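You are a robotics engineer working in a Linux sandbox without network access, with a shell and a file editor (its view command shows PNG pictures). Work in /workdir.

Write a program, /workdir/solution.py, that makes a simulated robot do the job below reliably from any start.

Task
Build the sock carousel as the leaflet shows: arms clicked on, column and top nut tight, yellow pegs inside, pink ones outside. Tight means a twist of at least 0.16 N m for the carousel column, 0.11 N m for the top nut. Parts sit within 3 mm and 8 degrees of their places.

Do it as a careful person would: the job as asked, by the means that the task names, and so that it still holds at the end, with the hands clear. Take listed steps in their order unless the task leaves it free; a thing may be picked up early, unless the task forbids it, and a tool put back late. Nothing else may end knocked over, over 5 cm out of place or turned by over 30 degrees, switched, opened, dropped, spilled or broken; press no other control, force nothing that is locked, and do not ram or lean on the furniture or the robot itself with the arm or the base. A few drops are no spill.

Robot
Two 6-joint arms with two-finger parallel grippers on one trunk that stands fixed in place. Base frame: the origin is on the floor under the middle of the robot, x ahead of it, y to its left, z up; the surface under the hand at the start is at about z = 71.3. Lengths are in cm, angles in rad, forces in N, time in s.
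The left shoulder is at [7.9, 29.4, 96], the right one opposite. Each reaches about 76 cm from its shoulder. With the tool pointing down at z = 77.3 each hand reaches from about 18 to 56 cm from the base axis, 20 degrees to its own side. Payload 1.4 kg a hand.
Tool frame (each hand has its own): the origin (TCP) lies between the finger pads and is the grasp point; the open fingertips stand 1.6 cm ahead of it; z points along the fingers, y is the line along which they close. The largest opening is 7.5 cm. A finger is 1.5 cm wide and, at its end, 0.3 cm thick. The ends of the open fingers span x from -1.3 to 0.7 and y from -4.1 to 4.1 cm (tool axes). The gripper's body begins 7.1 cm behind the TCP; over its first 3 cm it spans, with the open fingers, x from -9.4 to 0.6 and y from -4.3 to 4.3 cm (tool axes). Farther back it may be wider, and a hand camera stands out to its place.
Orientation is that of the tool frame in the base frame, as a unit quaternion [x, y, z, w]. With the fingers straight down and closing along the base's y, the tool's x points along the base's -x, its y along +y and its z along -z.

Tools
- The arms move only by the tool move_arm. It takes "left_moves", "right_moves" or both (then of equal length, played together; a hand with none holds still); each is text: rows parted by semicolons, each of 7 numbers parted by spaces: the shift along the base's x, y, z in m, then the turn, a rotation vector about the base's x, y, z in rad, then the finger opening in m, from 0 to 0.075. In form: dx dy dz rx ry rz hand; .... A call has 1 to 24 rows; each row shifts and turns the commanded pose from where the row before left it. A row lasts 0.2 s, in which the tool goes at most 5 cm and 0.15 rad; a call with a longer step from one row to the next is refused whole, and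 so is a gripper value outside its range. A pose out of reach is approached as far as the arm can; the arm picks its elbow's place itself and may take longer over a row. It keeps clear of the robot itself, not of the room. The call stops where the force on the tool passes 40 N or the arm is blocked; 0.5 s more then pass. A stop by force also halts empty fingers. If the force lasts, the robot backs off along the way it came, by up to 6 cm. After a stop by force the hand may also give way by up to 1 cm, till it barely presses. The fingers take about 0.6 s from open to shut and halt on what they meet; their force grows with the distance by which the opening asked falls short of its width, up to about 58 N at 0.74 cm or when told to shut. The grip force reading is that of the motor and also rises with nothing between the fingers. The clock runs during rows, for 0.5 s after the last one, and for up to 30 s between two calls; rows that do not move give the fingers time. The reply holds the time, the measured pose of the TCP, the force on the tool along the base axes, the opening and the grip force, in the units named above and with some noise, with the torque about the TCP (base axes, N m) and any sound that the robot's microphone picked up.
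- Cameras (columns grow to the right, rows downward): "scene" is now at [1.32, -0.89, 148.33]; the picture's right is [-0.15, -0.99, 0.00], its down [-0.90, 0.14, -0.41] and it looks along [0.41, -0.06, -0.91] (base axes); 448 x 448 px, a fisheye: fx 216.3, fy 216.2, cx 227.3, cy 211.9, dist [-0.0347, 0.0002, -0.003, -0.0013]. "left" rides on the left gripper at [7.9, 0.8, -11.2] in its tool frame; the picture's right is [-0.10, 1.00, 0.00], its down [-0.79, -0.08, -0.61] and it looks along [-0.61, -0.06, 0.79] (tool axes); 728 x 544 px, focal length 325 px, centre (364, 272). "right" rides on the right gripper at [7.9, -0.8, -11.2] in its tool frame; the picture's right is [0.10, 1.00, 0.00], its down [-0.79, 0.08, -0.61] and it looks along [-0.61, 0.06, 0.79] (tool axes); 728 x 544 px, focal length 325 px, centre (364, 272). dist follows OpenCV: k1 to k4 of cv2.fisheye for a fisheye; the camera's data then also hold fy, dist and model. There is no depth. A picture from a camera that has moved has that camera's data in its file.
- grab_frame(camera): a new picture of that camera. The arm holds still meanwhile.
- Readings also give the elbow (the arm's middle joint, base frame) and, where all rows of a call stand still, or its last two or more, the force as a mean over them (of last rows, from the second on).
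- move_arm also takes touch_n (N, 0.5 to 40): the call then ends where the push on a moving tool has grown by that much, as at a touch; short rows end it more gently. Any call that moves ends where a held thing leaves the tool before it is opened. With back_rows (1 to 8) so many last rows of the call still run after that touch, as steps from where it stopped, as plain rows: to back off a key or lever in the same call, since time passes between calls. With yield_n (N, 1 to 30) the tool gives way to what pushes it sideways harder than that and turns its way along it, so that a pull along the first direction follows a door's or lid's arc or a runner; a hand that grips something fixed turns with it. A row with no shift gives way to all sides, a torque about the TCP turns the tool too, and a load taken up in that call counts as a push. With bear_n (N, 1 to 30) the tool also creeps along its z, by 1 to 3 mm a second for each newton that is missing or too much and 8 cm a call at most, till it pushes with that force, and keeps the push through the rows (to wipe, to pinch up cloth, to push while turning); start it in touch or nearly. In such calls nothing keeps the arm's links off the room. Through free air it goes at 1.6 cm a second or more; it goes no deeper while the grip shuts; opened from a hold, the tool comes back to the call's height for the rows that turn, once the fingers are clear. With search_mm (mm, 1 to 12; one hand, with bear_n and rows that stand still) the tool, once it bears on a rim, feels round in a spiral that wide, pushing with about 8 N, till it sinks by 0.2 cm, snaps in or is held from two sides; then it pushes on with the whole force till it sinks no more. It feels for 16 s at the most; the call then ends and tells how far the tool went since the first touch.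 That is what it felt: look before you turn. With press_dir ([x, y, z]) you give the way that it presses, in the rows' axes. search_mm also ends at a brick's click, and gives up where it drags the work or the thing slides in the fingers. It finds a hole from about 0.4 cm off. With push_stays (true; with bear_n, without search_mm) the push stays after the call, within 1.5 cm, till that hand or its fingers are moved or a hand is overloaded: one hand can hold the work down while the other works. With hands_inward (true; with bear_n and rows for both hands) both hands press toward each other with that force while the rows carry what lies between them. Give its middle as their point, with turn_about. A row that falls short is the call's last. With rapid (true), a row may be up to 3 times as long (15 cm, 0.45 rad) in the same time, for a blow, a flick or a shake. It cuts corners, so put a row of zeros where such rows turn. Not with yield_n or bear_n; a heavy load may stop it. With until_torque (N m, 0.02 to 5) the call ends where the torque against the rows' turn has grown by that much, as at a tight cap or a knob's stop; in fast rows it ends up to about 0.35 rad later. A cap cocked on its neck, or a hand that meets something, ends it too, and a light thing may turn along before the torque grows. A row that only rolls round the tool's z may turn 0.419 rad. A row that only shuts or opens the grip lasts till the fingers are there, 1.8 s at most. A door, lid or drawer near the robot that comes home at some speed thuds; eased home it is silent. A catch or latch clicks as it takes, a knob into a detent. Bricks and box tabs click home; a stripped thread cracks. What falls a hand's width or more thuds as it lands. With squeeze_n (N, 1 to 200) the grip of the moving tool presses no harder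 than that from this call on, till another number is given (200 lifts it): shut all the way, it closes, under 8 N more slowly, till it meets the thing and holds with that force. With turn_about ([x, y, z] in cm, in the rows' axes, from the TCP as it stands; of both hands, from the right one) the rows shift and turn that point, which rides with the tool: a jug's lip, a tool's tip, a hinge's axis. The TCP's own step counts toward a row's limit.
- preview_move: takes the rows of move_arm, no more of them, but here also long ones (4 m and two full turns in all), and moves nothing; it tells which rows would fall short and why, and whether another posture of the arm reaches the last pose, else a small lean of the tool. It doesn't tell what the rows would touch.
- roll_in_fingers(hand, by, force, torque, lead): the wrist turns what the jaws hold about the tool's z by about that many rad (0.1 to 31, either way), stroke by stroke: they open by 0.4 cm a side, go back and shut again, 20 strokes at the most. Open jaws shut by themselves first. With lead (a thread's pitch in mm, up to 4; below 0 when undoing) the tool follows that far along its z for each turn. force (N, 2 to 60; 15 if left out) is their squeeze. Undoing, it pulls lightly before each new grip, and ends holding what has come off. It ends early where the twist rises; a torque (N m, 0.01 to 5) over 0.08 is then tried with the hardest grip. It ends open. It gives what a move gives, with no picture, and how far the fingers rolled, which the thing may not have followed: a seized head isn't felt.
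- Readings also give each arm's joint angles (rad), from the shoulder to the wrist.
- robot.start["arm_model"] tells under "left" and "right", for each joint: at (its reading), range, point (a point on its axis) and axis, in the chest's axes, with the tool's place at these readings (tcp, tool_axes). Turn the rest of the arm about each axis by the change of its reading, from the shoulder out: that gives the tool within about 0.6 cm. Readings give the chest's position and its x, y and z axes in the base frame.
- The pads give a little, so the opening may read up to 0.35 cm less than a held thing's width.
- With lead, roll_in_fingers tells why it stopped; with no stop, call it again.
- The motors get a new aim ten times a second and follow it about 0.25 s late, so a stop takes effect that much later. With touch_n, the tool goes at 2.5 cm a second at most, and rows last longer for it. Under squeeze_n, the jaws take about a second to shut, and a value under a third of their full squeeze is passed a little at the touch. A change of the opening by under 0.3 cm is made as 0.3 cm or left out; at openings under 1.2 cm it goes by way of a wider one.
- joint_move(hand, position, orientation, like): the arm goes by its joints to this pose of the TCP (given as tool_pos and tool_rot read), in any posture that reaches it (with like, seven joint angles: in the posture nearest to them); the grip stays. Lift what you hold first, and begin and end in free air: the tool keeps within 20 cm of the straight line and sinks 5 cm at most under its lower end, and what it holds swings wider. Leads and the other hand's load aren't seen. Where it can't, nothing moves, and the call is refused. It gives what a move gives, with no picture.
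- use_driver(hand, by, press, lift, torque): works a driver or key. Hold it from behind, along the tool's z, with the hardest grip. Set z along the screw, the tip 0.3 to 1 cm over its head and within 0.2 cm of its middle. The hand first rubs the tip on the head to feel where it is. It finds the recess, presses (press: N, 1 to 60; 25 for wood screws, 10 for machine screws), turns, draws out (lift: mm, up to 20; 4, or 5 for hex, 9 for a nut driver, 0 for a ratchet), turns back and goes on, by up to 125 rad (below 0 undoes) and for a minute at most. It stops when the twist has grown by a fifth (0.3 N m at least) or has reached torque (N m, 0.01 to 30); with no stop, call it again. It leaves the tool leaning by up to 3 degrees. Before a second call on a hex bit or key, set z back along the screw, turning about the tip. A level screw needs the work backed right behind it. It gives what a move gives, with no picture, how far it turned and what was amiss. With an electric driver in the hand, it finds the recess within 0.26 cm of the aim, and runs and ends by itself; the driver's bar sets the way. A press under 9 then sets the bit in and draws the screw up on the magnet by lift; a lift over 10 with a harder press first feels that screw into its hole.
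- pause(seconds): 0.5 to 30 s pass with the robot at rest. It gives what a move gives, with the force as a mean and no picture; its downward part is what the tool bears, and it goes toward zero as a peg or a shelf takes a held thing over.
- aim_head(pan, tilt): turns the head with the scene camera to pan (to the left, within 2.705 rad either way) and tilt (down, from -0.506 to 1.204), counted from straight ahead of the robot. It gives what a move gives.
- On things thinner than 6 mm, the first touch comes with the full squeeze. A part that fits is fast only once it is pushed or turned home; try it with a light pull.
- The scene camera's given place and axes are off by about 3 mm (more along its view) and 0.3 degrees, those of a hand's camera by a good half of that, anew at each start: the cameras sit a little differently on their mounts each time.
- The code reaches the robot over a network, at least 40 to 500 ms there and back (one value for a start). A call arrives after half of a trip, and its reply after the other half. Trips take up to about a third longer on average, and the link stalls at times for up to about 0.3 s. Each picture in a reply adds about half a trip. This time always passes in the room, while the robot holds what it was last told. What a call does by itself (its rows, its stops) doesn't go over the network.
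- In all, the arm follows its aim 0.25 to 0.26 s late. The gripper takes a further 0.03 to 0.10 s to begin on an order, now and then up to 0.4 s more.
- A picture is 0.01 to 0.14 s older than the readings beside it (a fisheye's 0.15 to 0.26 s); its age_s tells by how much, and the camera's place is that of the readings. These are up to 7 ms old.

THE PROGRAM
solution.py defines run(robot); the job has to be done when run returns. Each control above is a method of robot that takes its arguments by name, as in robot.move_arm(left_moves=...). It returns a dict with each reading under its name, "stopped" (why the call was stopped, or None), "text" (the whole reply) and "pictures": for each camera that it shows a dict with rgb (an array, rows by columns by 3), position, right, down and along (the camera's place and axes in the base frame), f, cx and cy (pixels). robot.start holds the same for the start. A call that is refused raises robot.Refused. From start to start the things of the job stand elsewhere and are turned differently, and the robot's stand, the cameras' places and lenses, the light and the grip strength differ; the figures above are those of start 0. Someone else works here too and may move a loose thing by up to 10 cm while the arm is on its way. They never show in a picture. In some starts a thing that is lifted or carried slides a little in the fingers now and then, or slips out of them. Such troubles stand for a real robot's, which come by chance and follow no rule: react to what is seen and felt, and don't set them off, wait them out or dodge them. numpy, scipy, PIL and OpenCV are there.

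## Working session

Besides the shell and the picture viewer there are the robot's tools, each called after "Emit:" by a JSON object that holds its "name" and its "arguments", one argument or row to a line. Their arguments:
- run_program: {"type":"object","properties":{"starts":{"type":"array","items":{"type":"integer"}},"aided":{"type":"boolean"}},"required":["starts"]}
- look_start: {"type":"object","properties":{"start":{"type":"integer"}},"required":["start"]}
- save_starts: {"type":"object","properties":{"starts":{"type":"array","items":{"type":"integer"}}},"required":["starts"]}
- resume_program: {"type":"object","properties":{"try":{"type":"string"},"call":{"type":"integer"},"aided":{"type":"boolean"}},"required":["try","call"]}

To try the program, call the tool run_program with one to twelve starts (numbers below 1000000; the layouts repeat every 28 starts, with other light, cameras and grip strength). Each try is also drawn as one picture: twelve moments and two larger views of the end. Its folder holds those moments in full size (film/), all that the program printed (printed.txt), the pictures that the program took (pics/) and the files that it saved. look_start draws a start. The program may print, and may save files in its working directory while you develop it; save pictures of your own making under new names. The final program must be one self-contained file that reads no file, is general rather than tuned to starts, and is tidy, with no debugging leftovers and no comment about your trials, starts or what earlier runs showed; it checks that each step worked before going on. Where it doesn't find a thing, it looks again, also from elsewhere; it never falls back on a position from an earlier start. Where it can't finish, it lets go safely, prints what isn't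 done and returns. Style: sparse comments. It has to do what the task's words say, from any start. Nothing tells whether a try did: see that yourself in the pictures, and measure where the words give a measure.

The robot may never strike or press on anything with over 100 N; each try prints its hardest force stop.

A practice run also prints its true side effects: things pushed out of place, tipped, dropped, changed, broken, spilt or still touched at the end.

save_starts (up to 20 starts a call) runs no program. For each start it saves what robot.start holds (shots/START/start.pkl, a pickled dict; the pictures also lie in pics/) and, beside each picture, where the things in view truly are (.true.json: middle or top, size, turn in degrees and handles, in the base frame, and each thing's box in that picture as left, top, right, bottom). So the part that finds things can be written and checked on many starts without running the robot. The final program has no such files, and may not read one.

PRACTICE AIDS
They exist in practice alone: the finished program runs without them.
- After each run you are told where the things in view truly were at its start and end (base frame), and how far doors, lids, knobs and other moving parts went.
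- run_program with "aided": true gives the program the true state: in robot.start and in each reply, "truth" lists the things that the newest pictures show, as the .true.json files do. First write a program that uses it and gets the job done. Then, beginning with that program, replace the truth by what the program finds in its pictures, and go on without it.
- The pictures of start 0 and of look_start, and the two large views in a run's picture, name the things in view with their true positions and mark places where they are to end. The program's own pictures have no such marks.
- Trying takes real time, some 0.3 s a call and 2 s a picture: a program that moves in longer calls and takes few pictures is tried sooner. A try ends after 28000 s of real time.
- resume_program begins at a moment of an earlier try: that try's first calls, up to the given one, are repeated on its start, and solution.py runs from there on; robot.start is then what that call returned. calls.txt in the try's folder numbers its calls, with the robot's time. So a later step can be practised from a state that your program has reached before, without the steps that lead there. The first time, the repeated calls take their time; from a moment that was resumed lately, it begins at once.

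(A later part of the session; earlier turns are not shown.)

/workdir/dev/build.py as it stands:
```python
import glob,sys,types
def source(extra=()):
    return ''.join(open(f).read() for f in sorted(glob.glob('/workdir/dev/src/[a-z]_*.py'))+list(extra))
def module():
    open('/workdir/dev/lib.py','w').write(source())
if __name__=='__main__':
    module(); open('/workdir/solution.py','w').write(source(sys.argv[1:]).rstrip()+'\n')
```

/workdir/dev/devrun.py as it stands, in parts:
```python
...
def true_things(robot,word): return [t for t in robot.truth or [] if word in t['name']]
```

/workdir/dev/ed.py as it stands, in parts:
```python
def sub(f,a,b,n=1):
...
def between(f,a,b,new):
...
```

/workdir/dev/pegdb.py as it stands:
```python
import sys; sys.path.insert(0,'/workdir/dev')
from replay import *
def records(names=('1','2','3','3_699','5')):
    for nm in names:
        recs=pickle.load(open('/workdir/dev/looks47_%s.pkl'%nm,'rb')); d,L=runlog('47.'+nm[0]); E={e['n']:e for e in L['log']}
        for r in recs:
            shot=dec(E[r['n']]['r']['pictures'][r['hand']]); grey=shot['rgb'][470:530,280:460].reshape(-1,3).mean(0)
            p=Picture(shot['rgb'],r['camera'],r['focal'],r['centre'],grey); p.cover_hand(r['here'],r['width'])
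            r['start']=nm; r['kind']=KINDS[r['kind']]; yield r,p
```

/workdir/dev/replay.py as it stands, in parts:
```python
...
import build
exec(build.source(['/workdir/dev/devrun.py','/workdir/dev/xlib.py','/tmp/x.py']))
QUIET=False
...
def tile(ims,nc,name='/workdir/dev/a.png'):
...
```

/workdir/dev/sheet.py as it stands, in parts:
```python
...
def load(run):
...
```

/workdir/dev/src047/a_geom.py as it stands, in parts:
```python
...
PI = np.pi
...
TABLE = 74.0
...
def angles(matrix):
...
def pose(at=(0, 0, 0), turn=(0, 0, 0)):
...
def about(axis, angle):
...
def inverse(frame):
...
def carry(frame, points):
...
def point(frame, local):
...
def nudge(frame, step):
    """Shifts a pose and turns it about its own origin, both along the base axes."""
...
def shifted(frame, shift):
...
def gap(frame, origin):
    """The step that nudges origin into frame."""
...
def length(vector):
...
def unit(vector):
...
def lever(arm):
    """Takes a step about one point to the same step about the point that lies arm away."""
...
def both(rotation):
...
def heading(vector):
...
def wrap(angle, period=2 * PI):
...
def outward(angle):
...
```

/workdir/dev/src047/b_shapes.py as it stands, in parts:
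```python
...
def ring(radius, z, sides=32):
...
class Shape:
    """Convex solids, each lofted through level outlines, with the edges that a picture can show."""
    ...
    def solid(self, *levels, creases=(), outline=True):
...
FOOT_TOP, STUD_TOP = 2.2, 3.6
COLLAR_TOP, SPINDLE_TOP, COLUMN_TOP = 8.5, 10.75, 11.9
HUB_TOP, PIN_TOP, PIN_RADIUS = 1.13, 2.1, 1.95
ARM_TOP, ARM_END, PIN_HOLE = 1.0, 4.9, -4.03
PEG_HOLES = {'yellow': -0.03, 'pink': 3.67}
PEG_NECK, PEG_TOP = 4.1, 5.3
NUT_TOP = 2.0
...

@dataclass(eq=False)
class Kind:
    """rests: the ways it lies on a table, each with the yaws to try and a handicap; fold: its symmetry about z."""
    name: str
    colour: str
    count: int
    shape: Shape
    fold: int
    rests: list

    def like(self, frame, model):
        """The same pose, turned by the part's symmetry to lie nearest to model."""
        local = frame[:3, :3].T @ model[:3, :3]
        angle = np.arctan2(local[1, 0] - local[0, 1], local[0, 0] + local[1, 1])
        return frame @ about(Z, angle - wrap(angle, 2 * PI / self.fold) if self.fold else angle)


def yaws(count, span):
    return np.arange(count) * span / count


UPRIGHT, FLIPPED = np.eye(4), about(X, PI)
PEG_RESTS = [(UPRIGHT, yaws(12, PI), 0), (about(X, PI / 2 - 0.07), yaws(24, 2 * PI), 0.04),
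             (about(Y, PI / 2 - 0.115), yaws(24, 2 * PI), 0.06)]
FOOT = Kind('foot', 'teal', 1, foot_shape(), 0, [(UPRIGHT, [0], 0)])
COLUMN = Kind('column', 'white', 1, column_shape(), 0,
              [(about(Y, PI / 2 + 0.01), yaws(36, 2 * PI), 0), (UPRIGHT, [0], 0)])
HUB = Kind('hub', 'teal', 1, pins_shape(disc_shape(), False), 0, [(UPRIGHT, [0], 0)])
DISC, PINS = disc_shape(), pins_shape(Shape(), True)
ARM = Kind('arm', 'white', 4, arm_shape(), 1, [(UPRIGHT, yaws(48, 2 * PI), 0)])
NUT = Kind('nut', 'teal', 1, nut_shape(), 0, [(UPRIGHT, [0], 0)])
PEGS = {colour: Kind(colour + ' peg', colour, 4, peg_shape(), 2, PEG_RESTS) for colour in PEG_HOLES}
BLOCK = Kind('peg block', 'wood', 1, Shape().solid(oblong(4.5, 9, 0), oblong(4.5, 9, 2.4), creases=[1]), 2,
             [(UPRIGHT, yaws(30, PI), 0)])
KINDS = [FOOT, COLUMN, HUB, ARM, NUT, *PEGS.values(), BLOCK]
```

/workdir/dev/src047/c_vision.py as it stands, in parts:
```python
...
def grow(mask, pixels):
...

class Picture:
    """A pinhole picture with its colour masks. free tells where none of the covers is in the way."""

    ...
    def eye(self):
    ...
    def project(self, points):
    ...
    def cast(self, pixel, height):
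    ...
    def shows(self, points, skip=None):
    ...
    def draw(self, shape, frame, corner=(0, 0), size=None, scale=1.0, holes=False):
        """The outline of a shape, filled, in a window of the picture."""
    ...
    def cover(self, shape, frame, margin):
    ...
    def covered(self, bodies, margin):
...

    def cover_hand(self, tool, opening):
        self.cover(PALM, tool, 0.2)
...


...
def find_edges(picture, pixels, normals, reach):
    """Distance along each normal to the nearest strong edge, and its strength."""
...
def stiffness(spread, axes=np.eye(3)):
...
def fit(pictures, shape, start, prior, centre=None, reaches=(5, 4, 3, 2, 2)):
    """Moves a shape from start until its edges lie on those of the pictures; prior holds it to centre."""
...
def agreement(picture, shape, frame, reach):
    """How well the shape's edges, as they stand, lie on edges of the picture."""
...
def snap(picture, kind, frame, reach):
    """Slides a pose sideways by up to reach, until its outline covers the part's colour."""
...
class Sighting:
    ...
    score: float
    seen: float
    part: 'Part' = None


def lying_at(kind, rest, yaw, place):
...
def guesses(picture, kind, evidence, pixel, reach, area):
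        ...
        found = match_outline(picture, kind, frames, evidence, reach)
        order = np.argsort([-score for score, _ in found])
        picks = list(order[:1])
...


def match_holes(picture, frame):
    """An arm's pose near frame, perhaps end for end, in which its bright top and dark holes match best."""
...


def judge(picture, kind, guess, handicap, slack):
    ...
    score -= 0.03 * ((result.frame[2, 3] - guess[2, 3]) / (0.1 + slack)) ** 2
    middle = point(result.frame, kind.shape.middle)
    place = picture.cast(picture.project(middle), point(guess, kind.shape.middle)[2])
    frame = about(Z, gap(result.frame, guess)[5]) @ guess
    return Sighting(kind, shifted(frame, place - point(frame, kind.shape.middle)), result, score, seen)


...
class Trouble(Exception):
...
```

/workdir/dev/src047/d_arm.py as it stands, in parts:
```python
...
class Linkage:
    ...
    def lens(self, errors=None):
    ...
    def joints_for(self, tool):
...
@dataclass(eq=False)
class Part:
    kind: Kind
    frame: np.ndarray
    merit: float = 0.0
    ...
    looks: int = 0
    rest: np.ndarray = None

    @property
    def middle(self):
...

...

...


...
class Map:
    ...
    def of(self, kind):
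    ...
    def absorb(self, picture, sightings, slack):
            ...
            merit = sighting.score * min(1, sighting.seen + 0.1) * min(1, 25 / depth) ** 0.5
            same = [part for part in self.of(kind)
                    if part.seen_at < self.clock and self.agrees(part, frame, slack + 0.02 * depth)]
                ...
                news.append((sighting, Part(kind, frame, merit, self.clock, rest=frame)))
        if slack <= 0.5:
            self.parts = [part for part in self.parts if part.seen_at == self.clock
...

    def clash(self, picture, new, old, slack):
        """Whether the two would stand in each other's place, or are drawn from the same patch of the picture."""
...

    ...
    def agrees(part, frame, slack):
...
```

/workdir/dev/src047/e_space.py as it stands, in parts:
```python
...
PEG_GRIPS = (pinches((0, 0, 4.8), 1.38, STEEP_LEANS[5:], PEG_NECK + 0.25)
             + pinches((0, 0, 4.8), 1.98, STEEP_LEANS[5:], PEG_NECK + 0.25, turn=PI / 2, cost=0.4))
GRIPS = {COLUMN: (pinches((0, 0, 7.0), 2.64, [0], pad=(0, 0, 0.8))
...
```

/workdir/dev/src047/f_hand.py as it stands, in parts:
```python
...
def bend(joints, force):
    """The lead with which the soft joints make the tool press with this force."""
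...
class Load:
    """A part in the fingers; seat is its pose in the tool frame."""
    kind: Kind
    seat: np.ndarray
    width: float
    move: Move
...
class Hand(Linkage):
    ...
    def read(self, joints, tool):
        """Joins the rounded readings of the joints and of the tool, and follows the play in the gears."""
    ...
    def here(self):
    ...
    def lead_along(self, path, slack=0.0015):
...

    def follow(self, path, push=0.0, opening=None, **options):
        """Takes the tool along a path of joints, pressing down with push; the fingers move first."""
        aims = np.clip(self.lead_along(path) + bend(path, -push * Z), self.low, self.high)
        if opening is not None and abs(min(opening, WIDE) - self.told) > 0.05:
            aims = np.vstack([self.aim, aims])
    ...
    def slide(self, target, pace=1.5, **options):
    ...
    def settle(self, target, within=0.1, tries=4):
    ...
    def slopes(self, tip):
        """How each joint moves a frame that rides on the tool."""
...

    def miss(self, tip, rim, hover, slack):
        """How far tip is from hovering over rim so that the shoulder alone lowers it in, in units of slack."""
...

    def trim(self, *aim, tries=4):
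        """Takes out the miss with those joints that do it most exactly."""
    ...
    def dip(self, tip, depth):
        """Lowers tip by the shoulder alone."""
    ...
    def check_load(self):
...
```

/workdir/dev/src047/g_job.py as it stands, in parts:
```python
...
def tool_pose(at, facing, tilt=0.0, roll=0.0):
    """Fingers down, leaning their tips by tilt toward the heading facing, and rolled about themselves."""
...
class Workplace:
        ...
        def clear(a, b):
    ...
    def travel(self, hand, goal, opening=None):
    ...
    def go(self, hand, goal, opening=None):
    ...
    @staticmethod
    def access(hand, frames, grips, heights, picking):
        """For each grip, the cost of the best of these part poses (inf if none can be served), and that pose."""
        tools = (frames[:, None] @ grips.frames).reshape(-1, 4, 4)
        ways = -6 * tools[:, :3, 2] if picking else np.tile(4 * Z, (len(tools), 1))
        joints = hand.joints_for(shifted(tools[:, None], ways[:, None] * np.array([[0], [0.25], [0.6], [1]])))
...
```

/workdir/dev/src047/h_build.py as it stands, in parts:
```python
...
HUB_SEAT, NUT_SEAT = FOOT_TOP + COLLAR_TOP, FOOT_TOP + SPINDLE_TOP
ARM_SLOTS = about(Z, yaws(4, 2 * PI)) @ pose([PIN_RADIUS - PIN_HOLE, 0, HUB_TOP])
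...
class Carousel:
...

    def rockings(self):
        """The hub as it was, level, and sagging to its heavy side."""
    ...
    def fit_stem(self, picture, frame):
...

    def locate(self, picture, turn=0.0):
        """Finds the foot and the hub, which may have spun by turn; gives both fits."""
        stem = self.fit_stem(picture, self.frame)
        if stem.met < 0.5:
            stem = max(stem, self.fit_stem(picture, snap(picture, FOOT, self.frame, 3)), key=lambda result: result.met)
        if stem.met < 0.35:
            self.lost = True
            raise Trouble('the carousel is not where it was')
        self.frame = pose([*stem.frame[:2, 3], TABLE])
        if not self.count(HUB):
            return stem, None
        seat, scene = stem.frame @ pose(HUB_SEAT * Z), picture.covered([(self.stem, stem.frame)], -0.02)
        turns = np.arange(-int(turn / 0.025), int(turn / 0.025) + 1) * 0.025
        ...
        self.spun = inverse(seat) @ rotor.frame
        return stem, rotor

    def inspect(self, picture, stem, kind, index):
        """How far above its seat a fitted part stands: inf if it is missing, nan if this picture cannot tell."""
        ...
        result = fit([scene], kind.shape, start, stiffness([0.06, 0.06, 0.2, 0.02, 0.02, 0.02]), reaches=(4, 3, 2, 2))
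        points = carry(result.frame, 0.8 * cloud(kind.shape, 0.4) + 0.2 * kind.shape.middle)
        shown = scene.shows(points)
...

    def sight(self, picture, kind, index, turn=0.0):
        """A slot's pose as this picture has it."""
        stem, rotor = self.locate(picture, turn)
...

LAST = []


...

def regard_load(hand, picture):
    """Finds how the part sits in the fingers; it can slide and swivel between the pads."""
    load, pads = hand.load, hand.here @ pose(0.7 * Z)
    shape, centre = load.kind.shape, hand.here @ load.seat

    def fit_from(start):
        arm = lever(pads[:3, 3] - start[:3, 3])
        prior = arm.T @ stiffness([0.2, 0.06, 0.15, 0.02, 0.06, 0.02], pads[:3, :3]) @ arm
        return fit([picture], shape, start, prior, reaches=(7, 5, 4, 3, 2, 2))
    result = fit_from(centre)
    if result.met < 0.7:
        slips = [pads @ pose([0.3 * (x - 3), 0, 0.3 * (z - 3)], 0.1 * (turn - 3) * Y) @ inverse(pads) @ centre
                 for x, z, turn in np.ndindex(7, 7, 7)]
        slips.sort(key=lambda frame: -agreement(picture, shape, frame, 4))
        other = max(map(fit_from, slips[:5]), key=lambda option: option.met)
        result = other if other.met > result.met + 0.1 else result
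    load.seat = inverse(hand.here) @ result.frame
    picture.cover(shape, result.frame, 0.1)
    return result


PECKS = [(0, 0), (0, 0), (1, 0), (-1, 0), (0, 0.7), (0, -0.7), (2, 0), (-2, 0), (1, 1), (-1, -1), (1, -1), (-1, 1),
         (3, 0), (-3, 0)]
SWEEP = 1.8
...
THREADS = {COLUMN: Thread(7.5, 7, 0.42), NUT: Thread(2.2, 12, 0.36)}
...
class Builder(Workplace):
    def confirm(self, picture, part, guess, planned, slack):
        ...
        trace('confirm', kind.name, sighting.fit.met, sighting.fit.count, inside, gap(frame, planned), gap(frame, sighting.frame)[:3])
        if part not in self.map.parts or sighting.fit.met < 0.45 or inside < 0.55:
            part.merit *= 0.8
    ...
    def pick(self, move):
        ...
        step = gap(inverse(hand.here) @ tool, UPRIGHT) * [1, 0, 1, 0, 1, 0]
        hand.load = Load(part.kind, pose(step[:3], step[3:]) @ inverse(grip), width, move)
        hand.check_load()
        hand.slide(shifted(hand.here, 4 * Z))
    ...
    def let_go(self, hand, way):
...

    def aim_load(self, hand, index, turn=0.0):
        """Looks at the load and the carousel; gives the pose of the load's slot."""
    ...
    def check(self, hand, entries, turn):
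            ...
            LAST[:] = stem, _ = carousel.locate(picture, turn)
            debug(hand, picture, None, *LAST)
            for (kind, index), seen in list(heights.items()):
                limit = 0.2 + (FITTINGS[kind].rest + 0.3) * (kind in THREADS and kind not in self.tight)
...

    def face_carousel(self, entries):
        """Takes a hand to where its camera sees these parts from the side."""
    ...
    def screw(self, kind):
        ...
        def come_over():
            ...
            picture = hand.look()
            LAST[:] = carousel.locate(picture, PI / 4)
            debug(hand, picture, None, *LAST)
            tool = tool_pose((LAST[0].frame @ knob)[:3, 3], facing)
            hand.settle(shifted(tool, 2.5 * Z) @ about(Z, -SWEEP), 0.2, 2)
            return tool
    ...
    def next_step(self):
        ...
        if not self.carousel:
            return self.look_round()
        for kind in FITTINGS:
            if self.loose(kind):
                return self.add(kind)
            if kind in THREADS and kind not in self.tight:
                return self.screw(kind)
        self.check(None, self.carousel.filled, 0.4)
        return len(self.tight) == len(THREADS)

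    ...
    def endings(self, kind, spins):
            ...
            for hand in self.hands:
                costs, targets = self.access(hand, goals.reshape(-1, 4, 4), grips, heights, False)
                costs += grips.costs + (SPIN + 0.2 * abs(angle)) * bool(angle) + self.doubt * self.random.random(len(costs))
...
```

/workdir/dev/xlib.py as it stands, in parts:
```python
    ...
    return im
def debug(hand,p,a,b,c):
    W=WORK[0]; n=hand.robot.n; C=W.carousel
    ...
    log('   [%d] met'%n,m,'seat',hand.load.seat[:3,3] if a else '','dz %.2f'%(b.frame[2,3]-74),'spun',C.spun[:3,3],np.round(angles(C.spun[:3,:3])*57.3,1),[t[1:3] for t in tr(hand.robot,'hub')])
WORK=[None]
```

```bash
cd /workdir; for s in 1 2 3 5; do awk '/ move /{k=$3" "$4} / met /&&/seat \[/{split($3,a,"/"); print k, a[1]}' runs/047_start$s/printed.txt; done | awk '{k=$1; v[k]=v[k]" "$NF} END{for(k in v) print k, v[k]}' | python3 -c "
import sys,numpy as np
for l in sys.stdin:
    w=l.split(); a=np.array(w[1:],float); print(w[0],len(a),np.percentile(a,[0,3,10,25,50,90]).round(2))
"; grep -n "met" runs/047_start2/printed.txt | sed -n 1,12p | cut -c1-150; python3 - <<'E'
import sys; sys.path.insert(0,'/workdir/dev')
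import pickle
r=pickle.load(open('/workdir/dev/looks47_1.pkl','rb')); 
for k,v in r[3].items(): print(k, str(v)[:700])
E
```

```text
column 52 [0.43 0.46 0.67 0.75 0.79 0.82]
nut 10 [0.55 0.55 0.55 0.7  0.76 0.79]
yellow 324 [0.71 0.75 0.78 0.83 0.88 0.93]
pink 19 [0.77 0.79 0.83 0.84 0.86 0.92]
arm 92 [0.74 0.76 0.84 0.91 0.93 0.96]
hub 11 [0.67 0.67 0.67 0.72 0.76 0.89]
15:   [74] met 0.44/134 0.83/17 seat [-4.65 -0.12  3.98] dz -0.01 spun [0. 0. 0.] [0. 0. 0.] [(139.0, 0)]
17:   [81] met 0.48/130 0.76/6 seat [-4.57 -0.16  3.66] dz -0.01 spun [0. 0. 0.] [0. 0. 0.] [(139.0, 0)]
19:   [88] met 0.47/130 0.45/11 seat [-4.65 -0.19  3.43] dz -0.01 spun [0. 0. 0.] [0. 0. 0.] [(139.0, 0)]
36:   [129] met 0.43/121 0.93/13 seat [-5.09 -0.09  3.32] dz 0.02 spun [0. 0. 0.] [0. 0. 0.] [(139.0, 0)]
38:   [136] met 0.50/119 0.43/6 seat [-5.15 -0.04  2.47] dz -0.01 spun [0. 0. 0.] [0. 0. 0.] [(139.0, 0)]
50:   [175] met 0.67/114 0.64/165 seat [ 4.68 -0.16  2.2 ] dz -0.07 spun [0. 0. 0.] [0. 0. 0.] [(139.0, 0)]
52:   [182] met 0.74/110 0.82/146 seat [ 4.67 -0.16  2.21] dz -0.07 spun [0. 0. 0.] [0. 0. 0.] [(139.0, 0)]
54:   [187] met 0.74/99 0.85/174 seat [ 4.67 -0.15  2.19] dz -0.09 spun [0. 0. 0.] [0. 0. 0.] [(139.0, 0)]
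56:   [190] met 0.77/100 0.82/172 seat [ 4.68 -0.15  2.18] dz -0.11 spun [0. 0. 0.] [0. 0. 0.] [(139.0, 0)]
60:   [200] met 0.66/195 seat  dz 0.15 spun [0. 0. 0.] [0. 0. 0.] [(139.0, 0)]
61:[200] inspect column 0 0.12 met 0.72 170.36 colour 0.93 1.00
63:   [203] met 0.78/267 seat  dz 0.08 spun [0. 0. 0.] [0. 0. 0.] [(139.0, 0)]
n 624
hand right
kind 5
seat [[-9.12241010e-01  1.32672373e-02 -4.09439031e-01  2.14345080e+00]
 [ 1.17622653e-02  9.99911638e-01  6.19394833e-03 -3.28952999e-02]
 [ 4.09485029e-01  8.34443196e-04 -9.12316455e-01  5.46377329e+00]
 [ 0.00000000e+00  0.00000000e+00  0.00000000e+00  1.00000000e+00]]
load 139679154256400
index 2
turn 0.0
frame [[ 1.          0.          0.         38.17731052]
 [ 0.          1.          0.          6.12766802]
 [ 0.          0.          1.         74.        ]
 [ 0.          0.          0.          1.        ]]
spun [[ 0.99440129 -0.10469443 -0.01432295 -0.03795956]
 [ 0.10500707  0.99420164  0.02316481 -0.04707385]
 [ 0.01181467 -0.02453913  0.99962905  0.10141531]
 [ 0.          0.          0.          1.        ]]
filled [(1, 0), (2, 0), (3, 2), (3, 0), (3, 3), (3, 1), (4, 0)]
lean 0.3490658503988659
w 1.38
here [[-9.23812108e-01 -7.09528603e-02  3.76213876e-01  3.20822956e+01]
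 [-7.05391851e-02  9.97397813e-01  1.48938533e-02  5.52355214e+00]
 [-3.76291658e-01 -1.27786982e-02 -9.26413133e-01  9.32023501e+01]
 [ 0.00000000e+00  0.00000000e+00  0.00000000e+00  1.00000000e+00]]
camera [[-1.60001521e-01  4.90709245e-01  8.56506830e-01  2.06922431e+01]
 [ 9.85754970e-01  1.24990877e-01  1.12536307e-01  3.95312213e+00]
 [-5.18329336e-02  8.62311845e-01 -5.03717807e-01  1.00683424e+02]
 [ 0.00000000e+00  0.00000000e+00  0.00000000e+00  1.00000000e+00]]
focal 325.3
centre [363.5 271.5]
width 1.3
truth [{'name': 'weighted carousel foot', 'centre': [37.8, 6.1, 75.8], 'size': [13.2, 13.2, 3.6], 'yaw': -92.0, 'tilt': 0, 'foot_top_z': [74.0, 77.6]}, {'name': 'carousel hub', 'centre': [37.7, 6.1, 85.8], 'size': [5.8, 5.8, 2.1], 'yaw': -82.0, 'tilt': 0, 'foot_top_z': [84.7, 86.8]}, {'name': 'carousel arm', 'centre': [31.8, 5.4, 86.4], 'size': [9.8, 1.8, 1.0], 'yaw': -174.0, 'tilt': 0, 'foot_top_z': [85.9, 86.9]}, {'name': 'carousel arm', 'centre': [38.6, 0.2, 86.4], 'size': [9.8, 1.8, 1.0], 'yaw': -81.0, 'tilt': 0, 'foot_top_z': [85.9, 86.9]}, {'name': 'carousel arm', 'centre': [36.9, 12.0, 86.4], 'size': [9.8, 1.8, 1.0], 'yaw': 98.0, 'tilt': 0, 'foot_top_z': [85.9, 86.9]}, {'name': 'carousel ar
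```

```bash
cd /workdir; cat > /tmp/e1.py <<'E'
import sys; sys.path.insert(0,'/workdir/dev')
from ed import *
# ---- shapes
sub('b_shapes.py',"PEG_NECK, PEG_TOP = 4.1, 5.3","PEG_DEPTH, PEG_NECK, PEG_TOP = 3.92, 4.1, 5.3")
# ---- vision
sub('c_vision.py',"""class Picture:
""","""TINTS = {'yellow': (0.75, 0.75, -1.5), 'pink': (1.5, -1.5, 0)}


class Picture:
""")
sub('c_vision.py',"""    def cover_hand(self""","""    def tinted(self, colour):
        \"\"\"For the pegs' colours, a twin that shows how much there is of it rather than light and shade.\"\"\"
        twin = copy.copy(self)
        if colour in TINTS:
            twin.rgb = np.dstack([self.rgb @ np.float32(TINTS[colour])] * 3)
        return twin

    def cover_hand(self""")
sub('c_vision.py',"""    seen: float
    part: 'Part' = None
""","""    seen: float
    vote: float
    part: 'Part' = None
""")
between('c_vision.py',"        order = np.argsort([-score for score, _ in found])","def match_holes","""        best = np.argmax([score for score, _ in found])
        if found[best][0] > 0.35:
            frame = lying_at(kind, rest, turns[best], picture.cast(pixel + found[best][1], height))
            yield frame, handicap
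            if kind is COLUMN and len(turns) > 1:
                yield lying_at(kind, rest, turns[best] + PI, point(frame @ END_FOR_END, kind.shape.middle)), handicap


END_FOR_END = pose(COLLAR_TOP * Z, PI * X)
COLUMN_BODY = Shape().solid(ring(1.65, 0), ring(1.65, COLLAR_TOP))


def spindle_sign(picture, frame):
    \"\"\"Positive if the column's thin spindle is seen where this pose has it, negative if it is seen to be missing.\"\"\"
    axis = carry(frame, np.outer(np.linspace(COLLAR_TOP + 0.15, SPINDLE_TOP - 0.2, 12), Z))
    lanes = axis + np.outer([0, -0.5, 0.5], unit(np.cross(frame[:3, 2], axis[0] - picture.eye)))[:, None]
    index, pixels, masks = picture.index(lanes), picture.project(lanes), picture.masks
    hidden = grow(picture.draw(COLUMN_BODY, frame), 1) | masks['pink'] | masks['yellow'] | masks['wood']
    shown = (picture.shows(lanes.reshape(-1, 3)).reshape(3, -1) & ~hidden[index]).all(0)
    along = unit(pixels[0, -1] - pixels[0, 0])
    miss, strength = find_edges(picture, pixels[1:].reshape(-1, 2), np.tile([-along[1], along[0]], (24, 1)), 2.5)
    edges = (np.tanh(strength / 20) * np.exp(-(miss / 2) ** 2)).reshape(2, -1).sum(0)
    return shown @ (edges - 0.7 - 0.5 * (masks['table'] | masks['teal'])[index][0]) / max(shown.sum(), 6)


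""")
sub('c_vision.py',"""    middle = point(result.frame, kind.shape.middle)
    place = picture.cast""","""    vote = 0.0
    if kind is COLUMN and guess[2, 2] < 0.5:
        vote = spindle_sign(picture, result.frame) - spindle_sign(picture, result.frame @ END_FOR_END)
    middle = point(result.frame, kind.shape.middle)
    place = picture.cast""")
sub('c_vision.py',"point(frame, kind.shape.middle)), result, score, seen)","point(frame, kind.shape.middle)), result,\n                    score + 0.1 * min(vote, 0), seen, vote)")
# ---- map
sub('d_arm.py',"""class Part:
    kind: Kind""","""class Part:
    \"\"\"votes: the evidence that a lying column points the way its frame has it.\"\"\"
    kind: Kind""")
sub('d_arm.py',"""    rest: np.ndarray = None
""","""    rest: np.ndarray = None
    votes: float = 1.0
""")
between('d_arm.py',"            same = [part for part in self.of(kind)","        if slack <= 0.5:","""            if kind is COLUMN and self.outvoted(frame, sighting.vote, slack + 0.02 * depth):
                continue
            same = [part for part in self.of(kind)
                    if part.seen_at < self.clock and self.agrees(part, frame, slack + 0.02 * depth)]
            sighting.part = min(same, key=lambda other: length(other.middle - middle), default=None)
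            if sighting.part:
                sighting.part.merit, sighting.part.seen_at = max(sighting.part.merit, merit), self.clock
                sighting.part.votes += sighting.vote
            else:
                news.append((sighting, Part(kind, frame, merit, self.clock, rest=frame, votes=sighting.vote)))
""")
sub('d_arm.py',"""    def clash(self""","""    def outvoted(self, frame, vote, slack):
        \"\"\"Whether a column is known to lie the other way round; if this vote tips the scale, that one is dropped.\"\"\"
        for part in self.of(COLUMN):
            if self.agrees(part, frame @ END_FOR_END, slack):
                part.votes, part.seen_at = part.votes - vote, self.clock
                if part.votes >= 0:
                    return True
                self.parts.remove(part)
        return False

    def clash(self""")
# ---- grips
sub('e_space.py',"turn=PI / 2, cost=0.4))","turn=PI / 2, cost=3))")
# ---- hand
between('f_hand.py','    """A part in the fingers; seat','    width: float','''    """A part in the fingers; seat is its pose in the tool frame, taken is that pose as of the pick or the last slip."""
    kind: Kind
    seat: np.ndarray
    taken: np.ndarray
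''')
between('f_hand.py',"    def follow(self","        if opening is not None","""    def follow(self, path, push=0.0, opening=None, way=-Z, **options):
        \"\"\"Takes the tool along a path of joints, pressing along way with push; the fingers move first.\"\"\"
        aims = np.clip(self.lead_along(path) + bend(path, push * way), self.low, self.high)
""")
between('f_hand.py',"    def miss(self","    def trim(","""    def miss(self, tip, rim, hover, weights):
        \"\"\"How far tip is from hovering over rim so that the shoulder alone lowers it in, weighted along rim's axes.\"\"\"
        way = self.slopes(tip)[:3, 1] / self.slopes(tip)[2, 1]
        weight = weights @ both(rim[:3, :3]).T
        weight[:, 2] -= weight[:, :2] @ way[:2] * bool(hover)
        return weight @ gap(shifted(rim, hover * way), self.here @ tip), weight @ self.slopes(tip)

""")
# ---- job
sub('g_job.py',"def access(hand, frames, grips, heights, picking):","def access(hand, frames, grips, heights, picking, rise=4.0):")
sub('g_job.py',"np.tile(4 * Z, (len(tools), 1))","np.tile(rise * Z, (len(tools), 1))")
# ---- build
between('h_build.py',"@dataclass\nclass Fitting","    def rockings(",'''@dataclass
class Fitting:
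    """slots: where the parts of a kind belong, on the foot or on the hub. lip: the part's point that leads in.
    entry: its way from the first touch to the seat. weights: how much each miss counts then. rest: where it is let go."""
    slots: np.ndarray
    lip: tuple
    entry: float
    weights: np.ndarray
    rest: float = 0.0

    @property
    def hover(self):
        return self.entry - self.rest + 1.8


def tolerating(*slack, on_pin=False):
    """A pin that is pushed sideways turns with the hub, so such a miss also counts as a turn."""
    weights = np.diag(1 / np.array(slack))
    weights[5, 1] = -on_pin * weights[5, 5] / PIN_RADIUS
    return weights


ROUND = tolerating(0.08, 0.08, 0.3, 0.04, 0.04, 1)
SQUARE = tolerating(0.07, 0.3, 0.15, 0.05, 0.05, 0.025, on_pin=True)
FITTINGS = {COLUMN: Fitting(pose([FOOT_TOP * Z]), (0, 0, 0), STUD_TOP - FOOT_TOP, ROUND, 0.4),
            HUB: Fitting(pose([HUB_SEAT * Z]), (0, 0, 0), COLUMN_TOP - COLLAR_TOP, ROUND),
            ARM: Fitting(ARM_SLOTS, (PIN_HOLE, 0, 0), PIN_TOP - HUB_TOP,
                         tolerating(0.055, 0.07, 0.3, 0.04, 0.04, 0.045, on_pin=True)),
            NUT: Fitting(pose([NUT_SEAT * Z]), (0, 0, 0), COLUMN_TOP - SPINDLE_TOP, ROUND, 0.6),
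            **{kind: Fitting(ARM_SLOTS @ pose([PEG_HOLES[colour], 0, ARM_TOP - PEG_DEPTH]), (0, 0, 0), PEG_DEPTH,
                             tolerating(0.15, 0.04, 0.3, 0.05, 0.06, 0.06)) for colour, kind in PEGS.items()}}
ON_HUB = (ARM, *PEGS.values())


def find_arm(picture, guess, hole):
    """Fits an arm of the carousel that may lie a good way from guess."""
    def best(frames, count):
        return sorted(frames, key=lambda frame: -agreement(picture, ARM.shape, frame, 3))[:count]
    trials = best([guess @ pose([hole, 0.16 * across, 0], 0.04 * turn * Z) @ pose(-hole * X)
                   for across, turn in product(range(-5, 6), range(-3, 4))], 3)
    trials = [best(trial @ pose(np.outer(np.linspace(-1, 1, 13), X)), 1)[0] for trial in trials]
    prior = stiffness([0.15] * 3 + [0.025] * 3)
    return max((fit([picture], ARM.shape, trial, prior, reaches=(4, 3, 2, 2)) for trial in trials + [guess]),
               key=lambda result: result.met)


class Carousel:
    """What has been built. filled lists kinds with their slots' numbers. The hub spins and rocks on its spindle, and
    each arm keeps the skew with which it has clicked on."""

    def __init__(self, place):
        self.frame, self.filled, self.unchecked = pose([*place[:2], TABLE]), [], []
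        self.spun, self.skews, self.lost = np.eye(4), np.zeros(4), False
        self.update()

    def update(self):
        self.stem, self.rotor = Shape().add(FOOT.shape, UPRIGHT), Shape().add(DISC, UPRIGHT).add(PINS, UPRIGHT)
        for kind, index in self.filled:
            if kind in (COLUMN, ARM, NUT):
                (self.rotor if kind is ARM else self.stem).add(kind.shape, self.seat(kind, index))

    def add(self, kind, index):
        self.filled.append((kind, index))
        self.unchecked.append((kind, index))
        self.update()

    def remove(self, kind, index):
        self.filled.remove((kind, index))
        self.skews[index] *= kind is not ARM
        self.update()

    def count(self, kind):
        return (kind is FOOT) + sum(other is kind for other, _ in self.filled)

    @property
    def hub(self):
        return self.frame @ pose(HUB_SEAT * Z) @ self.spun

    def seat(self, kind, index):
        pin = ARM_SLOTS[index] @ pose(PIN_HOLE * X)
        return pin @ about(Z, self.skews[index] * (kind in ON_HUB)) @ inverse(pin) @ FITTINGS[kind].slots[index]

    def slot(self, kind, index):
        return (self.hub if kind in ON_HUB else self.frame) @ self.seat(kind, index)

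    def pegs(self):
        return [(kind.shape, self.slot(kind, index)) for kind, index in self.filled if kind in PEGS.values()]

    def bodies(self):
        return [(self.stem, self.frame)] + [(self.rotor, self.hub)] * self.count(HUB) + self.pegs()

''')
between('h_build.py',"    def locate(self","        self.frame = pose([*stem",'''    def locate(self, picture, turn=0.0):
        """Finds the foot, and the hub, which may have spun by turn; gives the foot's pose as this picture has it."""
        stem = self.fit_stem(picture, self.frame)
        if stem.met < 0.5 and stem.count > 40:
            stem = max(stem, self.fit_stem(picture, snap(picture, FOOT, self.frame, 3)), key=lambda result: result.met)
            if stem.met < 0.35:
                self.lost = True
                raise Trouble('the carousel is not where it was')
        elif stem.met < 0.5:
            stem.frame = self.frame
        LAST[:] = stem, None
''')
sub('h_build.py',"            return stem, None\n","            return stem.frame\n")
sub('h_build.py',"        return stem, rotor\n","        LAST[1] = rotor\n        return stem.frame\n")
between('h_build.py',"    def inspect(self","        points = carry(result.frame",'''    def seen_slot(self, picture, foot, kind, index):
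        """A slot's pose in a picture that has the foot there. A peg's is taken from its own arm."""
        drift = foot @ inverse(self.frame)
        if kind not in PEGS.values():
            return drift @ self.slot(kind, index)
        scene = picture.covered([(self.stem, foot)] + [(shape, drift @ frame) for shape, frame in self.pegs()], 0.1)
        arm = find_arm(scene, drift @ self.slot(ARM, index), PEG_HOLES[kind.colour])
        trace('   arm', arm.met, arm.count, gap(arm.frame, drift @ self.slot(ARM, index)))
        LAST[2:] = [arm]
        if arm.met < 0.4:
            raise Trouble('the arm for the %s is not to be made out' % kind.name)
        return arm.frame @ inverse(self.seat(ARM, index)) @ self.seat(kind, index)

    def sight(self, picture, kind, index, turn=0.0):
        return self.seen_slot(picture, self.locate(picture, turn), kind, index)

    def inspect(self, picture, foot, kind, index):
        """How far above its seat a fitted part stands: inf if it is missing, nan if this picture cannot tell."""
        try:
            seat, lip = self.seen_slot(picture, foot, kind, index), FITTINGS[kind].lip
        except Trouble:
            return np.nan
        others = [(entry[0].shape, foot @ inverse(self.frame) @ self.slot(*entry)) for entry in self.filled if entry != (kind, index)]
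        scene = picture.covered([(FOOT.shape, foot)] + others, -0.02).tinted(kind.colour)
        trials = shifted(seat, np.outer(np.arange(0, FITTINGS[kind].entry, 0.15), Z))
        start = max(trials, key=lambda frame: agreement(scene, kind.shape, frame, 3))
        result = fit([scene], kind.shape, start, stiffness([0.06, 0.06, 0.2, 0.02, 0.02, 0.02]), reaches=(4, 3, 2, 2))
''')
between('h_build.py',"    def sight(self, picture, kind, index, turn=0.0):\n        \"\"\"A slot","\nLAST = []","")
between('h_build.py',"def regard_load","PECKS = ",'''def regard_load(hand, picture):
    """Finds how the part sits in the fingers; it can slide and swivel between the pads."""
    load, pads = hand.load, hand.here @ pose(0.7 * Z)
    shape, scene, last = load.kind.shape, picture.tinted(load.kind.colour), hand.here @ load.seat

    def fit_from(start, centre):
        arm = lever(pads[:3, 3] - centre[:3, 3])
        prior = arm.T @ stiffness([0.2, 0.06, 0.15, 0.02, 0.06, 0.02], pads[:3, :3]) @ arm
        return fit([scene], shape, start, prior, centre, (7, 5, 4, 3, 2, 2))
    result = fit_from(last, hand.here @ load.taken)
    if result.met < 0.7:
        slips = [pads @ pose([0.3 * x, 0, 0.3 * z], 0.1 * turn * Y) @ inverse(pads) @ last
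                 for x, z, turn in product(range(-3, 4), repeat=3)]
        slips.sort(key=lambda frame: -agreement(scene, shape, frame, 4))
        other = max((fit_from(slip, slip) for slip in slips[:5]), key=lambda option: option.met)
        if other.met > result.met + 0.1:
            result, load.taken = other, inverse(hand.here) @ other.frame
    load.seat = inverse(hand.here) @ result.frame
    trace('   held', result.met, result.count, load.seat[:3, 3])
    return result.met


''')
sub('h_build.py',"sighting.fit.met < 0.45 or inside < 0.55:","sighting.fit.met < 0.45 or sighting.fit.met + inside < 1.05:")
sub('h_build.py',"""        hand.load = Load(part.kind, pose(step[:3], step[3:]) @ inverse(grip), width, move)
""","""        seat = pose(step[:3], step[3:]) @ inverse(grip)
        hand.load = Load(part.kind, seat, seat, width, move)
""")
between('h_build.py',"    def aim_load(self","    def face_carousel(",'''    def aim_load(self, hand, index, turn, free=True):
        """Looks at the carousel, and at the load while that hangs free; gives the pose of the load's slot."""
        hand.check_load()
        picture, kind = hand.look(), hand.load.kind
        if free and regard_load(hand, picture) < 0.5:
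            raise Trouble('the %s is not held as it should be' % kind.name)
        held = hand.here @ hand.load.seat
        picture.cover(kind.shape, held, 0.1)
        slot = kind.like(self.carousel.sight(picture, kind, index, turn), held)
        debug(hand, picture, held, slot)
        return slot

    def enter(self, hand, index):
        """Lines the load up over its slot and dips it past the rim, a little to the side if it has met the rim."""
        load, fitting = hand.load, FITTINGS[hand.load.kind]
        lip = pose(fitting.lip)
        for along, across in PECKS:
            for look in range(4):
                rim = shifted(self.aim_load(hand, index, 0.2 * (look == 0)), fitting.entry * Z) @ lip
                tip, sight = load.seat @ lip, unit((rim[:3, 3] - point(hand.here, hand.lens()[:3, 3])) * (X + Y))
                aim = tip, shifted(rim, 0.07 * (along * sight + across * np.cross(Z, sight))), 0.45, fitting.weights
                miss = hand.miss(*aim)[0]
                trace('   miss', miss)
                if look and length(miss) < 0.8 + 0.25 * look:
                    break
                if length(miss) > 4:
                    hand.settle(shifted(rim, 0.55 * Z) @ inverse(tip), 0.3, 2)
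                hand.trim(*aim)
            hand.dip(tip, (hand.here @ tip - rim)[2, 3] + 0.85)
            trace('dip', (rim - hand.here @ tip)[2, 3], hand.force, near(hand.robot, load.kind.name.split()[-1], rim[:3, 3], 5))
            if (rim - hand.here @ tip)[2, 3] > 0.3:
                slot = self.aim_load(hand, index, 0.1, False)
                trace('sunk', (slot @ lip - hand.here @ tip)[2, 3] + fitting.entry)
                if (slot @ lip - hand.here @ tip)[2, 3] + fitting.entry > 0.25:
                    return slot
            hand.slide(shifted(hand.here, 0.8 * Z), 0.5)
        raise Trouble('the %s does not go in' % load.kind.name)

    def square(self, hand, index, slot):
        """Turns an arm on its pin until it points straight out, since it stays as it clicks on."""
        lip = pose(FITTINGS[ARM].lip)
        tip = hand.load.seat @ lip
        for _ in range(4):
            aim = tip, nudge(hand.here @ tip, gap(slot @ lip, hand.here @ tip) * [0, 0, 0, 1, 1, 1]), 0, SQUARE
            trace('square', hand.miss(*aim)[0], hand.force)
            if abs(hand.miss(*aim)[0][5]) < 1:
                break
            hand.trim(*aim, tries=2)
            slot = self.aim_load(hand, index, 0.1, False)
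        return slot

    @staticmethod
    def click(hand, tool):
        """Presses harder and harder until the snap is heard."""
        joints = np.tile(hand.joints_for(tool), (2, 1))
        for push in (6, 12, 17, 22, 27, 32):
            if 'snap' in hand.heard or not hand.follow(joints, push):
                break
            trace('push', push, hand.force, hand.heard)
        hand.follow(joints)
        return 'snap' in hand.heard

    def press(self, hand, tool):
        """Pushes a peg down through its tight hole, little harder than it needs and slanting toward the foot."""
        way, push, last = 0.02 * (self.carousel.frame - tool)[:3, 3] * (X + Y) - Z, 6, False
        for _ in range(16):
            before = (hand.here - tool)[2, 3]
            hand.slide(shifted(tool, max(before - 1, -1) * Z), 0.5, push=push, way=way)
            after = (hand.here - tool)[2, 3]
            trace('press', push, after, hand.force, near(hand.robot, 'peg', tool[:3, 3], 2), tr(hand.robot, 'column'))
            if before - after < 0.25:
                if last or push > 16:
                    break
                push, last = push + 3, after < 0.3
        hand.follow(np.tile(hand.joints, (2, 1)), 1)
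        return after

    def mount(self, move):
        hand, kind, index = move.hand, move.part.kind, move.index
        fitting, carousel = FITTINGS[kind], self.carousel
        self.travel(hand, hand.joints_for(shifted(move.target, fitting.hover * Z) @ inverse(hand.load.seat)))
        hand.heard = ''
        slot = self.enter(hand, index)
        tool = shifted(slot, fitting.rest * Z) @ inverse(hand.load.seat)
        if kind is ARM:
            left = (self.square(hand, index, slot) - hand.here @ hand.load.seat) @ [*fitting.lip, 1]
            if not self.click(hand, shifted(hand.here, left[2] * Z)):
                raise Trouble('the arm does not click')
            carousel.skews[index] = -gap(self.aim_load(hand, index, 0.1, False), hand.here @ hand.load.seat)[5]
            trace('skew', carousel.skews * 57.3)
        elif kind not in PEGS.values():
            hand.slide(tool, 0.6, push=2)
        elif self.press(hand, tool) > fitting.entry - 1.5:
            raise Trouble('the %s has stuck' % kind.name)
        trace('seated', gap(hand.here, tool), hand.force, near(hand.robot, kind.name.split()[-1], slot[:3, 3], 3))
        self.let_go(hand, 4.5 * Z)
        carousel.add(kind, index)
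        self.check(hand, PI / 4 if kind is HUB else 0.4)

    def check(self, hand=None, turn=0.4):
        """Makes sure that the unchecked parts sit home, looking again from elsewhere where a picture leaves doubt."""
        carousel = self.carousel
        heights = {entry: [] for entry in carousel.unchecked}
        for look in range(6):
            if look or not hand:
                hand = self.face_carousel(carousel.unchecked)
            picture = hand.look()
            foot = carousel.locate(picture, turn)
            debug(hand, picture)
            for kind, index in list(carousel.unchecked):
                limit = 0.2 + (FITTINGS[kind].rest + 0.3) * (kind in THREADS and kind not in self.tight)
                height, seen = carousel.inspect(picture, foot, kind, index), heights[kind, index]
                seen += [height] * (not np.isnan(height))
                if height < limit:
                    carousel.unchecked.remove((kind, index))
                elif len(seen) > 1 and min(seen[-2:]) == np.inf:
                    carousel.unchecked.remove((kind, index))
                    carousel.remove(kind, index)
                    self.tight.discard(kind)
                    raise Trouble('the %s has not stayed in its place' % kind.name)
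                elif len(seen) > 1 and max(seen[-2:]) < np.inf:
                    self.push_home(kind, index, seen[-1])
                    seen.clear()
                    break
            if not carousel.unchecked:
                return
        print('Not seen to sit home:', ', '.join(kind.name for kind, _ in carousel.unchecked))
        carousel.unchecked = []

''')
between('h_build.py',"            LAST[:] = carousel.locate(picture, PI / 4)","            hand.settle(shifted(tool, 2.5","""            tool = tool_pose((carousel.locate(picture, PI / 4) @ knob)[:3, 3], facing)
            debug(hand, picture)
""")
sub('h_build.py',"""            return self.look_round()
""","""            return self.look_round()
        if self.carousel.unchecked:
            return self.check()
""")
sub('h_build.py',"        self.check(None, self.carousel.filled, 0.4)\n","        self.carousel.unchecked = list(self.carousel.filled)\n        self.check()\n")
sub('h_build.py',"goals.reshape(-1, 4, 4), grips, heights, False)","goals.reshape(-1, 4, 4), grips, heights, False, max(4, FITTINGS[kind].hover + 0.4))")
sub('h_build.py',"        debug(hand, picture, None, *LAST)\n        return slot","        debug(hand, picture)\n        return slot")
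between('/workdir/dev/xlib.py' if 'def debug' in open('/workdir/dev/xlib.py').read() else '/workdir/dev/devrun.py',"def debug(","WORK=[None]",'''def debug(hand,p,held=None,slot=None):
    W=WORK[0]; n=hand.robot.n; C=W.carousel; b,c=LAST[:2]; arm=LAST[2] if len(LAST)>2 else None
    im=overlay(p,([(hand.load.kind.shape,held,(0,0,255))] if held is not None else [])+[(C.stem,b.frame,(0,255,255))]+([(ARM.shape,arm.frame,(0,255,0))] if arm else [(C.rotor,c.frame,(0,255,0))] if c else []))
    m=' '.join('%.2f/%d'%(x.met,x.count) for x in (b,c,arm) if x)
    cv2.putText(im,'%d %s'%(n,m),(5,25),0,0.8,(255,255,0),2); cv2.imwrite('ov_%04d.jpg'%n,im)
    extra=''
    if held is not None and hand.load.kind is ARM:
        hub=tr(hand.robot,'hub'); me=sorted(true_things(hand.robot,'carousel arm'),key=lambda x:length(np.array(x['centre'])-held[:3,3]))[:1]
        if hub and me: extra='SKEW seen %.1f true %.0f'%(-gap(slot,held)[5]*57.3,wrap(me[0]['yaw']-hub[0][1],90))
    log('   [%d] met'%n,m,'dz %.2f'%(b.frame[2,3]-74),'spun',C.spun[:3,3],np.round(angles(C.spun[:3,:3])*57.3,1),[t[1:3] for t in tr(hand.robot,'hub')],extra)
''')
E
python3 /tmp/e1.py && grep -n "skews" dev/devrun.py dev/xlib.py; dev/go && echo ok
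```

```text
dev/xlib.py:24:    if W.carousel: W.carousel.__dict__.setdefault('skews',np.zeros(4)); W.carousel.__dict__.setdefault('unchecked',[]); W.carousel.update()
ok
```

```bash
cd /workdir; cat > /tmp/t20.py <<'E'
from pegdb import *
import time,builtins
QUIET=True
import replay as R
R.trace=lambda *a:None
class H: pass
out=[]; loads={}
for r,p in records(tuple(sys.argv[1:])):
    kind=r['kind']; C=Carousel(r['frame'][:3,3]); C.spun=r['spun']; C.filled=[(KINDS[k],i) for k,i in r['filled']]; C.update()
    h=H(); h.here=r['here']; key=(r['start'],r['load'],r['index'])
    if key not in loads: loads[key]=Load(kind,r['seat'],r['seat'],r['w'],None)
    h.load=loads[key]; t=time.time()
    met=regard_load(h,p); held=h.here@h.load.seat; p.cover(kind.shape,held,0.1)
    try: slot=kind.like(C.sight(p,kind,r['index'],r['turn']),held)
    except Trouble as e: print(r['start'],r['n'],e); continue
    c=point(held,kind.shape.middle); armf=R.LAST[2].frame
    pegs=[x for x in r['truth'] if 'peg' in x['name'] and 'block' not in x['name'] and length(np.array(x['centre'])-c)<3]
    arms=[x for x in r['truth'] if x['name']=='carousel arm' and length(np.array(x['centre'])-point(armf,[0,0,.5]))<3]
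    if not pegs or not arms: print(r['start'],r['n'],'no truth'); continue
    tp=np.array(min(pegs,key=lambda x:length(np.array(x['centre'])-c))['centre']); ta=arms[0]
    hole=np.array(ta['centre'])+PEG_HOLES[kind.colour]*outward(np.radians(ta['yaw']))
    e=(c-point(armf,[PEG_HOLES[kind.colour],0,.5]))-(tp-hole)
    e=e@armf[:3,:3]
    out.append(np.r_[e,wrap(heading(armf[:3,0])-np.radians(ta['yaw']))*57.3,met,R.LAST[2].met,time.time()-t])
    if length(e)>0.3 or abs(out[-1][3])>6: print(r['start'],r['n'],kind.name,out[-1],R.LAST[0].met,R.LAST[0].count,R.LAST[2].count)
out=np.array(out); print(len(out)); print(np.percentile(out,[1,10,50,90,99],axis=0))
E
(dev/py /tmp/t20.py 1 2 > /tmp/o1.txt 2>&1 & dev/py /tmp/t20.py 3 3_699 5 > /tmp/o2.txt 2>&1; wait); tail -n 30 /tmp/o1.txt /tmp/o2.txt
```

```text
==> /tmp/o1.txt <==
2 1006 yellow peg [ 0.29 -0.05 -0.13 -0.33  0.85  0.86  0.35] 0.6981132075471698 52.0 82.0
2 1024 yellow peg [ 0.33 -0.01 -0.2   0.27  0.85  0.89  0.35] 0.7272727272727273 54.0 79.0
2 1029 yellow peg [ 0.27 -0.02 -0.22 -0.41  0.87  0.92  0.2 ] 0.6381892279571408 50.0 83.0
2 1032 yellow peg [ 0.27 -0.03 -0.22 -0.16  0.84  0.84  0.36] 0.6612572016161096 53.0 82.0
2 1054 yellow peg [ 0.27 -0.04 -0.18 -0.25  0.86  0.81  0.2 ] 0.7138341705649588 48.0 85.0
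2 1118 yellow peg [ 0.21  0.   -0.26 -0.23  0.88  0.97  0.33] 0.6808510638297872 46.0 104.0
2 1123 yellow peg [ 0.31  0.05 -0.28  0.07  0.85  0.86  0.21] 0.5876049106983757 55.0 78.0
2 1133 yellow peg [ 0.28 -0.01 -0.21 -0.27  0.86  0.99  0.21] 0.5932203389830508 58.0 76.0
2 1137 yellow peg [ 0.25  0.07 -0.22  0.12  0.89  0.75  0.37] 0.6719407749636116 65.0 71.0
2 1150 yellow peg [ 0.29  0.08 -0.2  -0.16  0.95  0.75  0.21] 0.6896551724137931 57.0 75.0
2 1154 yellow peg [ 0.28  0.04 -0.19  0.34  0.86  0.81  0.21] 0.6665223722532964 56.0 82.0
2 1157 yellow peg [ 0.28 -0.04 -0.14  0.36  0.92  0.84  0.37] 0.5848035772306012 61.0 78.0
2 1170 yellow peg [ 0.27  0.   -0.15  0.14  0.89  0.82  0.38] 0.549607530128361 73.0 78.0
2 1185 yellow peg [ 0.26  0.01 -0.21  0.19  0.92  0.8   0.21] 0.6396414087117123 59.0 82.0
2 1188 yellow peg [ 0.29 -0.02 -0.16  0.19  0.87  0.81  0.37] 0.696840098675959 62.0 78.0
2 1198 yellow peg [ 0.24  0.02 -0.18  0.13  0.94  0.9   0.21] 0.6597385551953102 57.0 83.0
2 1210 yellow peg [ 0.28  0.06 -0.13  0.17  0.92  0.93  0.36] 0.6551724137931034 57.0 79.0
2 1222 yellow peg [ 0.25  0.08 -0.16  0.14  0.9   0.93  0.21] 0.7543859649122807 56.0 83.0
2 1230 yellow peg [ 0.21  0.16 -0.17  1.01  0.9   0.79  0.21] 0.6305665811997913 71.0 69.0
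2 1265 yellow peg [ 0.25  0.05 -0.18  0.19  0.91  0.87  0.37] 0.7222222222222222 53.0 80.0
2 1280 yellow peg [ 0.22  0.07 -0.19  0.06  0.87  0.89  0.2 ] 0.75 51.0 83.0
2 1297 yellow peg [ 0.26  0.01 -0.18 -0.05  0.91  0.95  0.2 ] 0.7052156164003457 57.0 80.0
2 1300 yellow peg [ 0.26 -0.02 -0.2  -0.01  0.92  0.94  0.35] 0.7413793103448276 57.0 79.0
2 1311 yellow peg [ 0.24 -0.06 -0.19  0.03  0.88  0.99  0.2 ] 0.5803677164737928 53.0 79.0
172
[[-0.16 -0.09 -0.42 -0.75  0.78  0.71  0.19]
 [-0.1  -0.05 -0.22 -0.52  0.82  0.79  0.2 ]
 [ 0.15  0.01 -0.15  0.02  0.91  0.92  0.24]
 [ 0.28  0.07 -0.1   0.42  0.96  0.97  0.37]
 [ 0.37  0.11 -0.02  0.82  0.98  0.99  0.44]]

==> /tmp/o2.txt <==
3 515 yellow peg [-0.16  0.02 -0.3  -1.    0.98  0.97  0.24] 0.8729430648218802 83.94353209961888 94.0
3 517 yellow peg [-0.16  0.01 -0.3  -1.01  0.98  0.96  0.21] 0.8530383745052976 83.9466777824246 94.0
3_699 724 pink peg [ 0.28  0.09  0.13 -0.26  0.82  0.96  0.24] 0.7923684590636613 98.81441853090595 47.0
3_699 770 pink peg [-0.29 -0.1   0.26 -0.35  0.93  0.99  0.32] 0.0 0.0 68.0
3_699 904 pink peg [-0.14 -0.03 -0.4  -0.17  0.77  0.89  0.42] 0.6657573687992036 33.03156591261337 27.0
3_699 908 pink peg [-0.27 -0.08 -0.67 -0.48  0.69  0.88  0.54] 0.584059749860356 36.36253914498699 23.0
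3_699 913 pink peg [-0.27 -0.07 -0.57 -0.09  0.69  0.95  0.51] 0.6149003246986842 21.16437977215105 21.0
3_699 917 pink peg [-0.01 -0.07 -0.47 -0.44  0.74  0.94  0.3 ] 0.7831202309346719 29.51798030445643 15.0
5 698 yellow peg [-0.16 -0.09 -0.27  0.32  0.96  0.94  0.24] 0.827227778162152 98.92502600106101 92.0
147
[[-0.27 -0.09 -0.53 -0.94  0.72  0.89  0.2 ]
 [-0.12 -0.06 -0.22 -0.35  0.89  0.92  0.25]
 [-0.03 -0.   -0.13 -0.    0.96  0.96  0.26]
 [ 0.06  0.05 -0.07  0.4   0.98  0.99  0.4 ]
 [ 0.22  0.1   0.11  0.61  0.98  0.99  0.49]]
```

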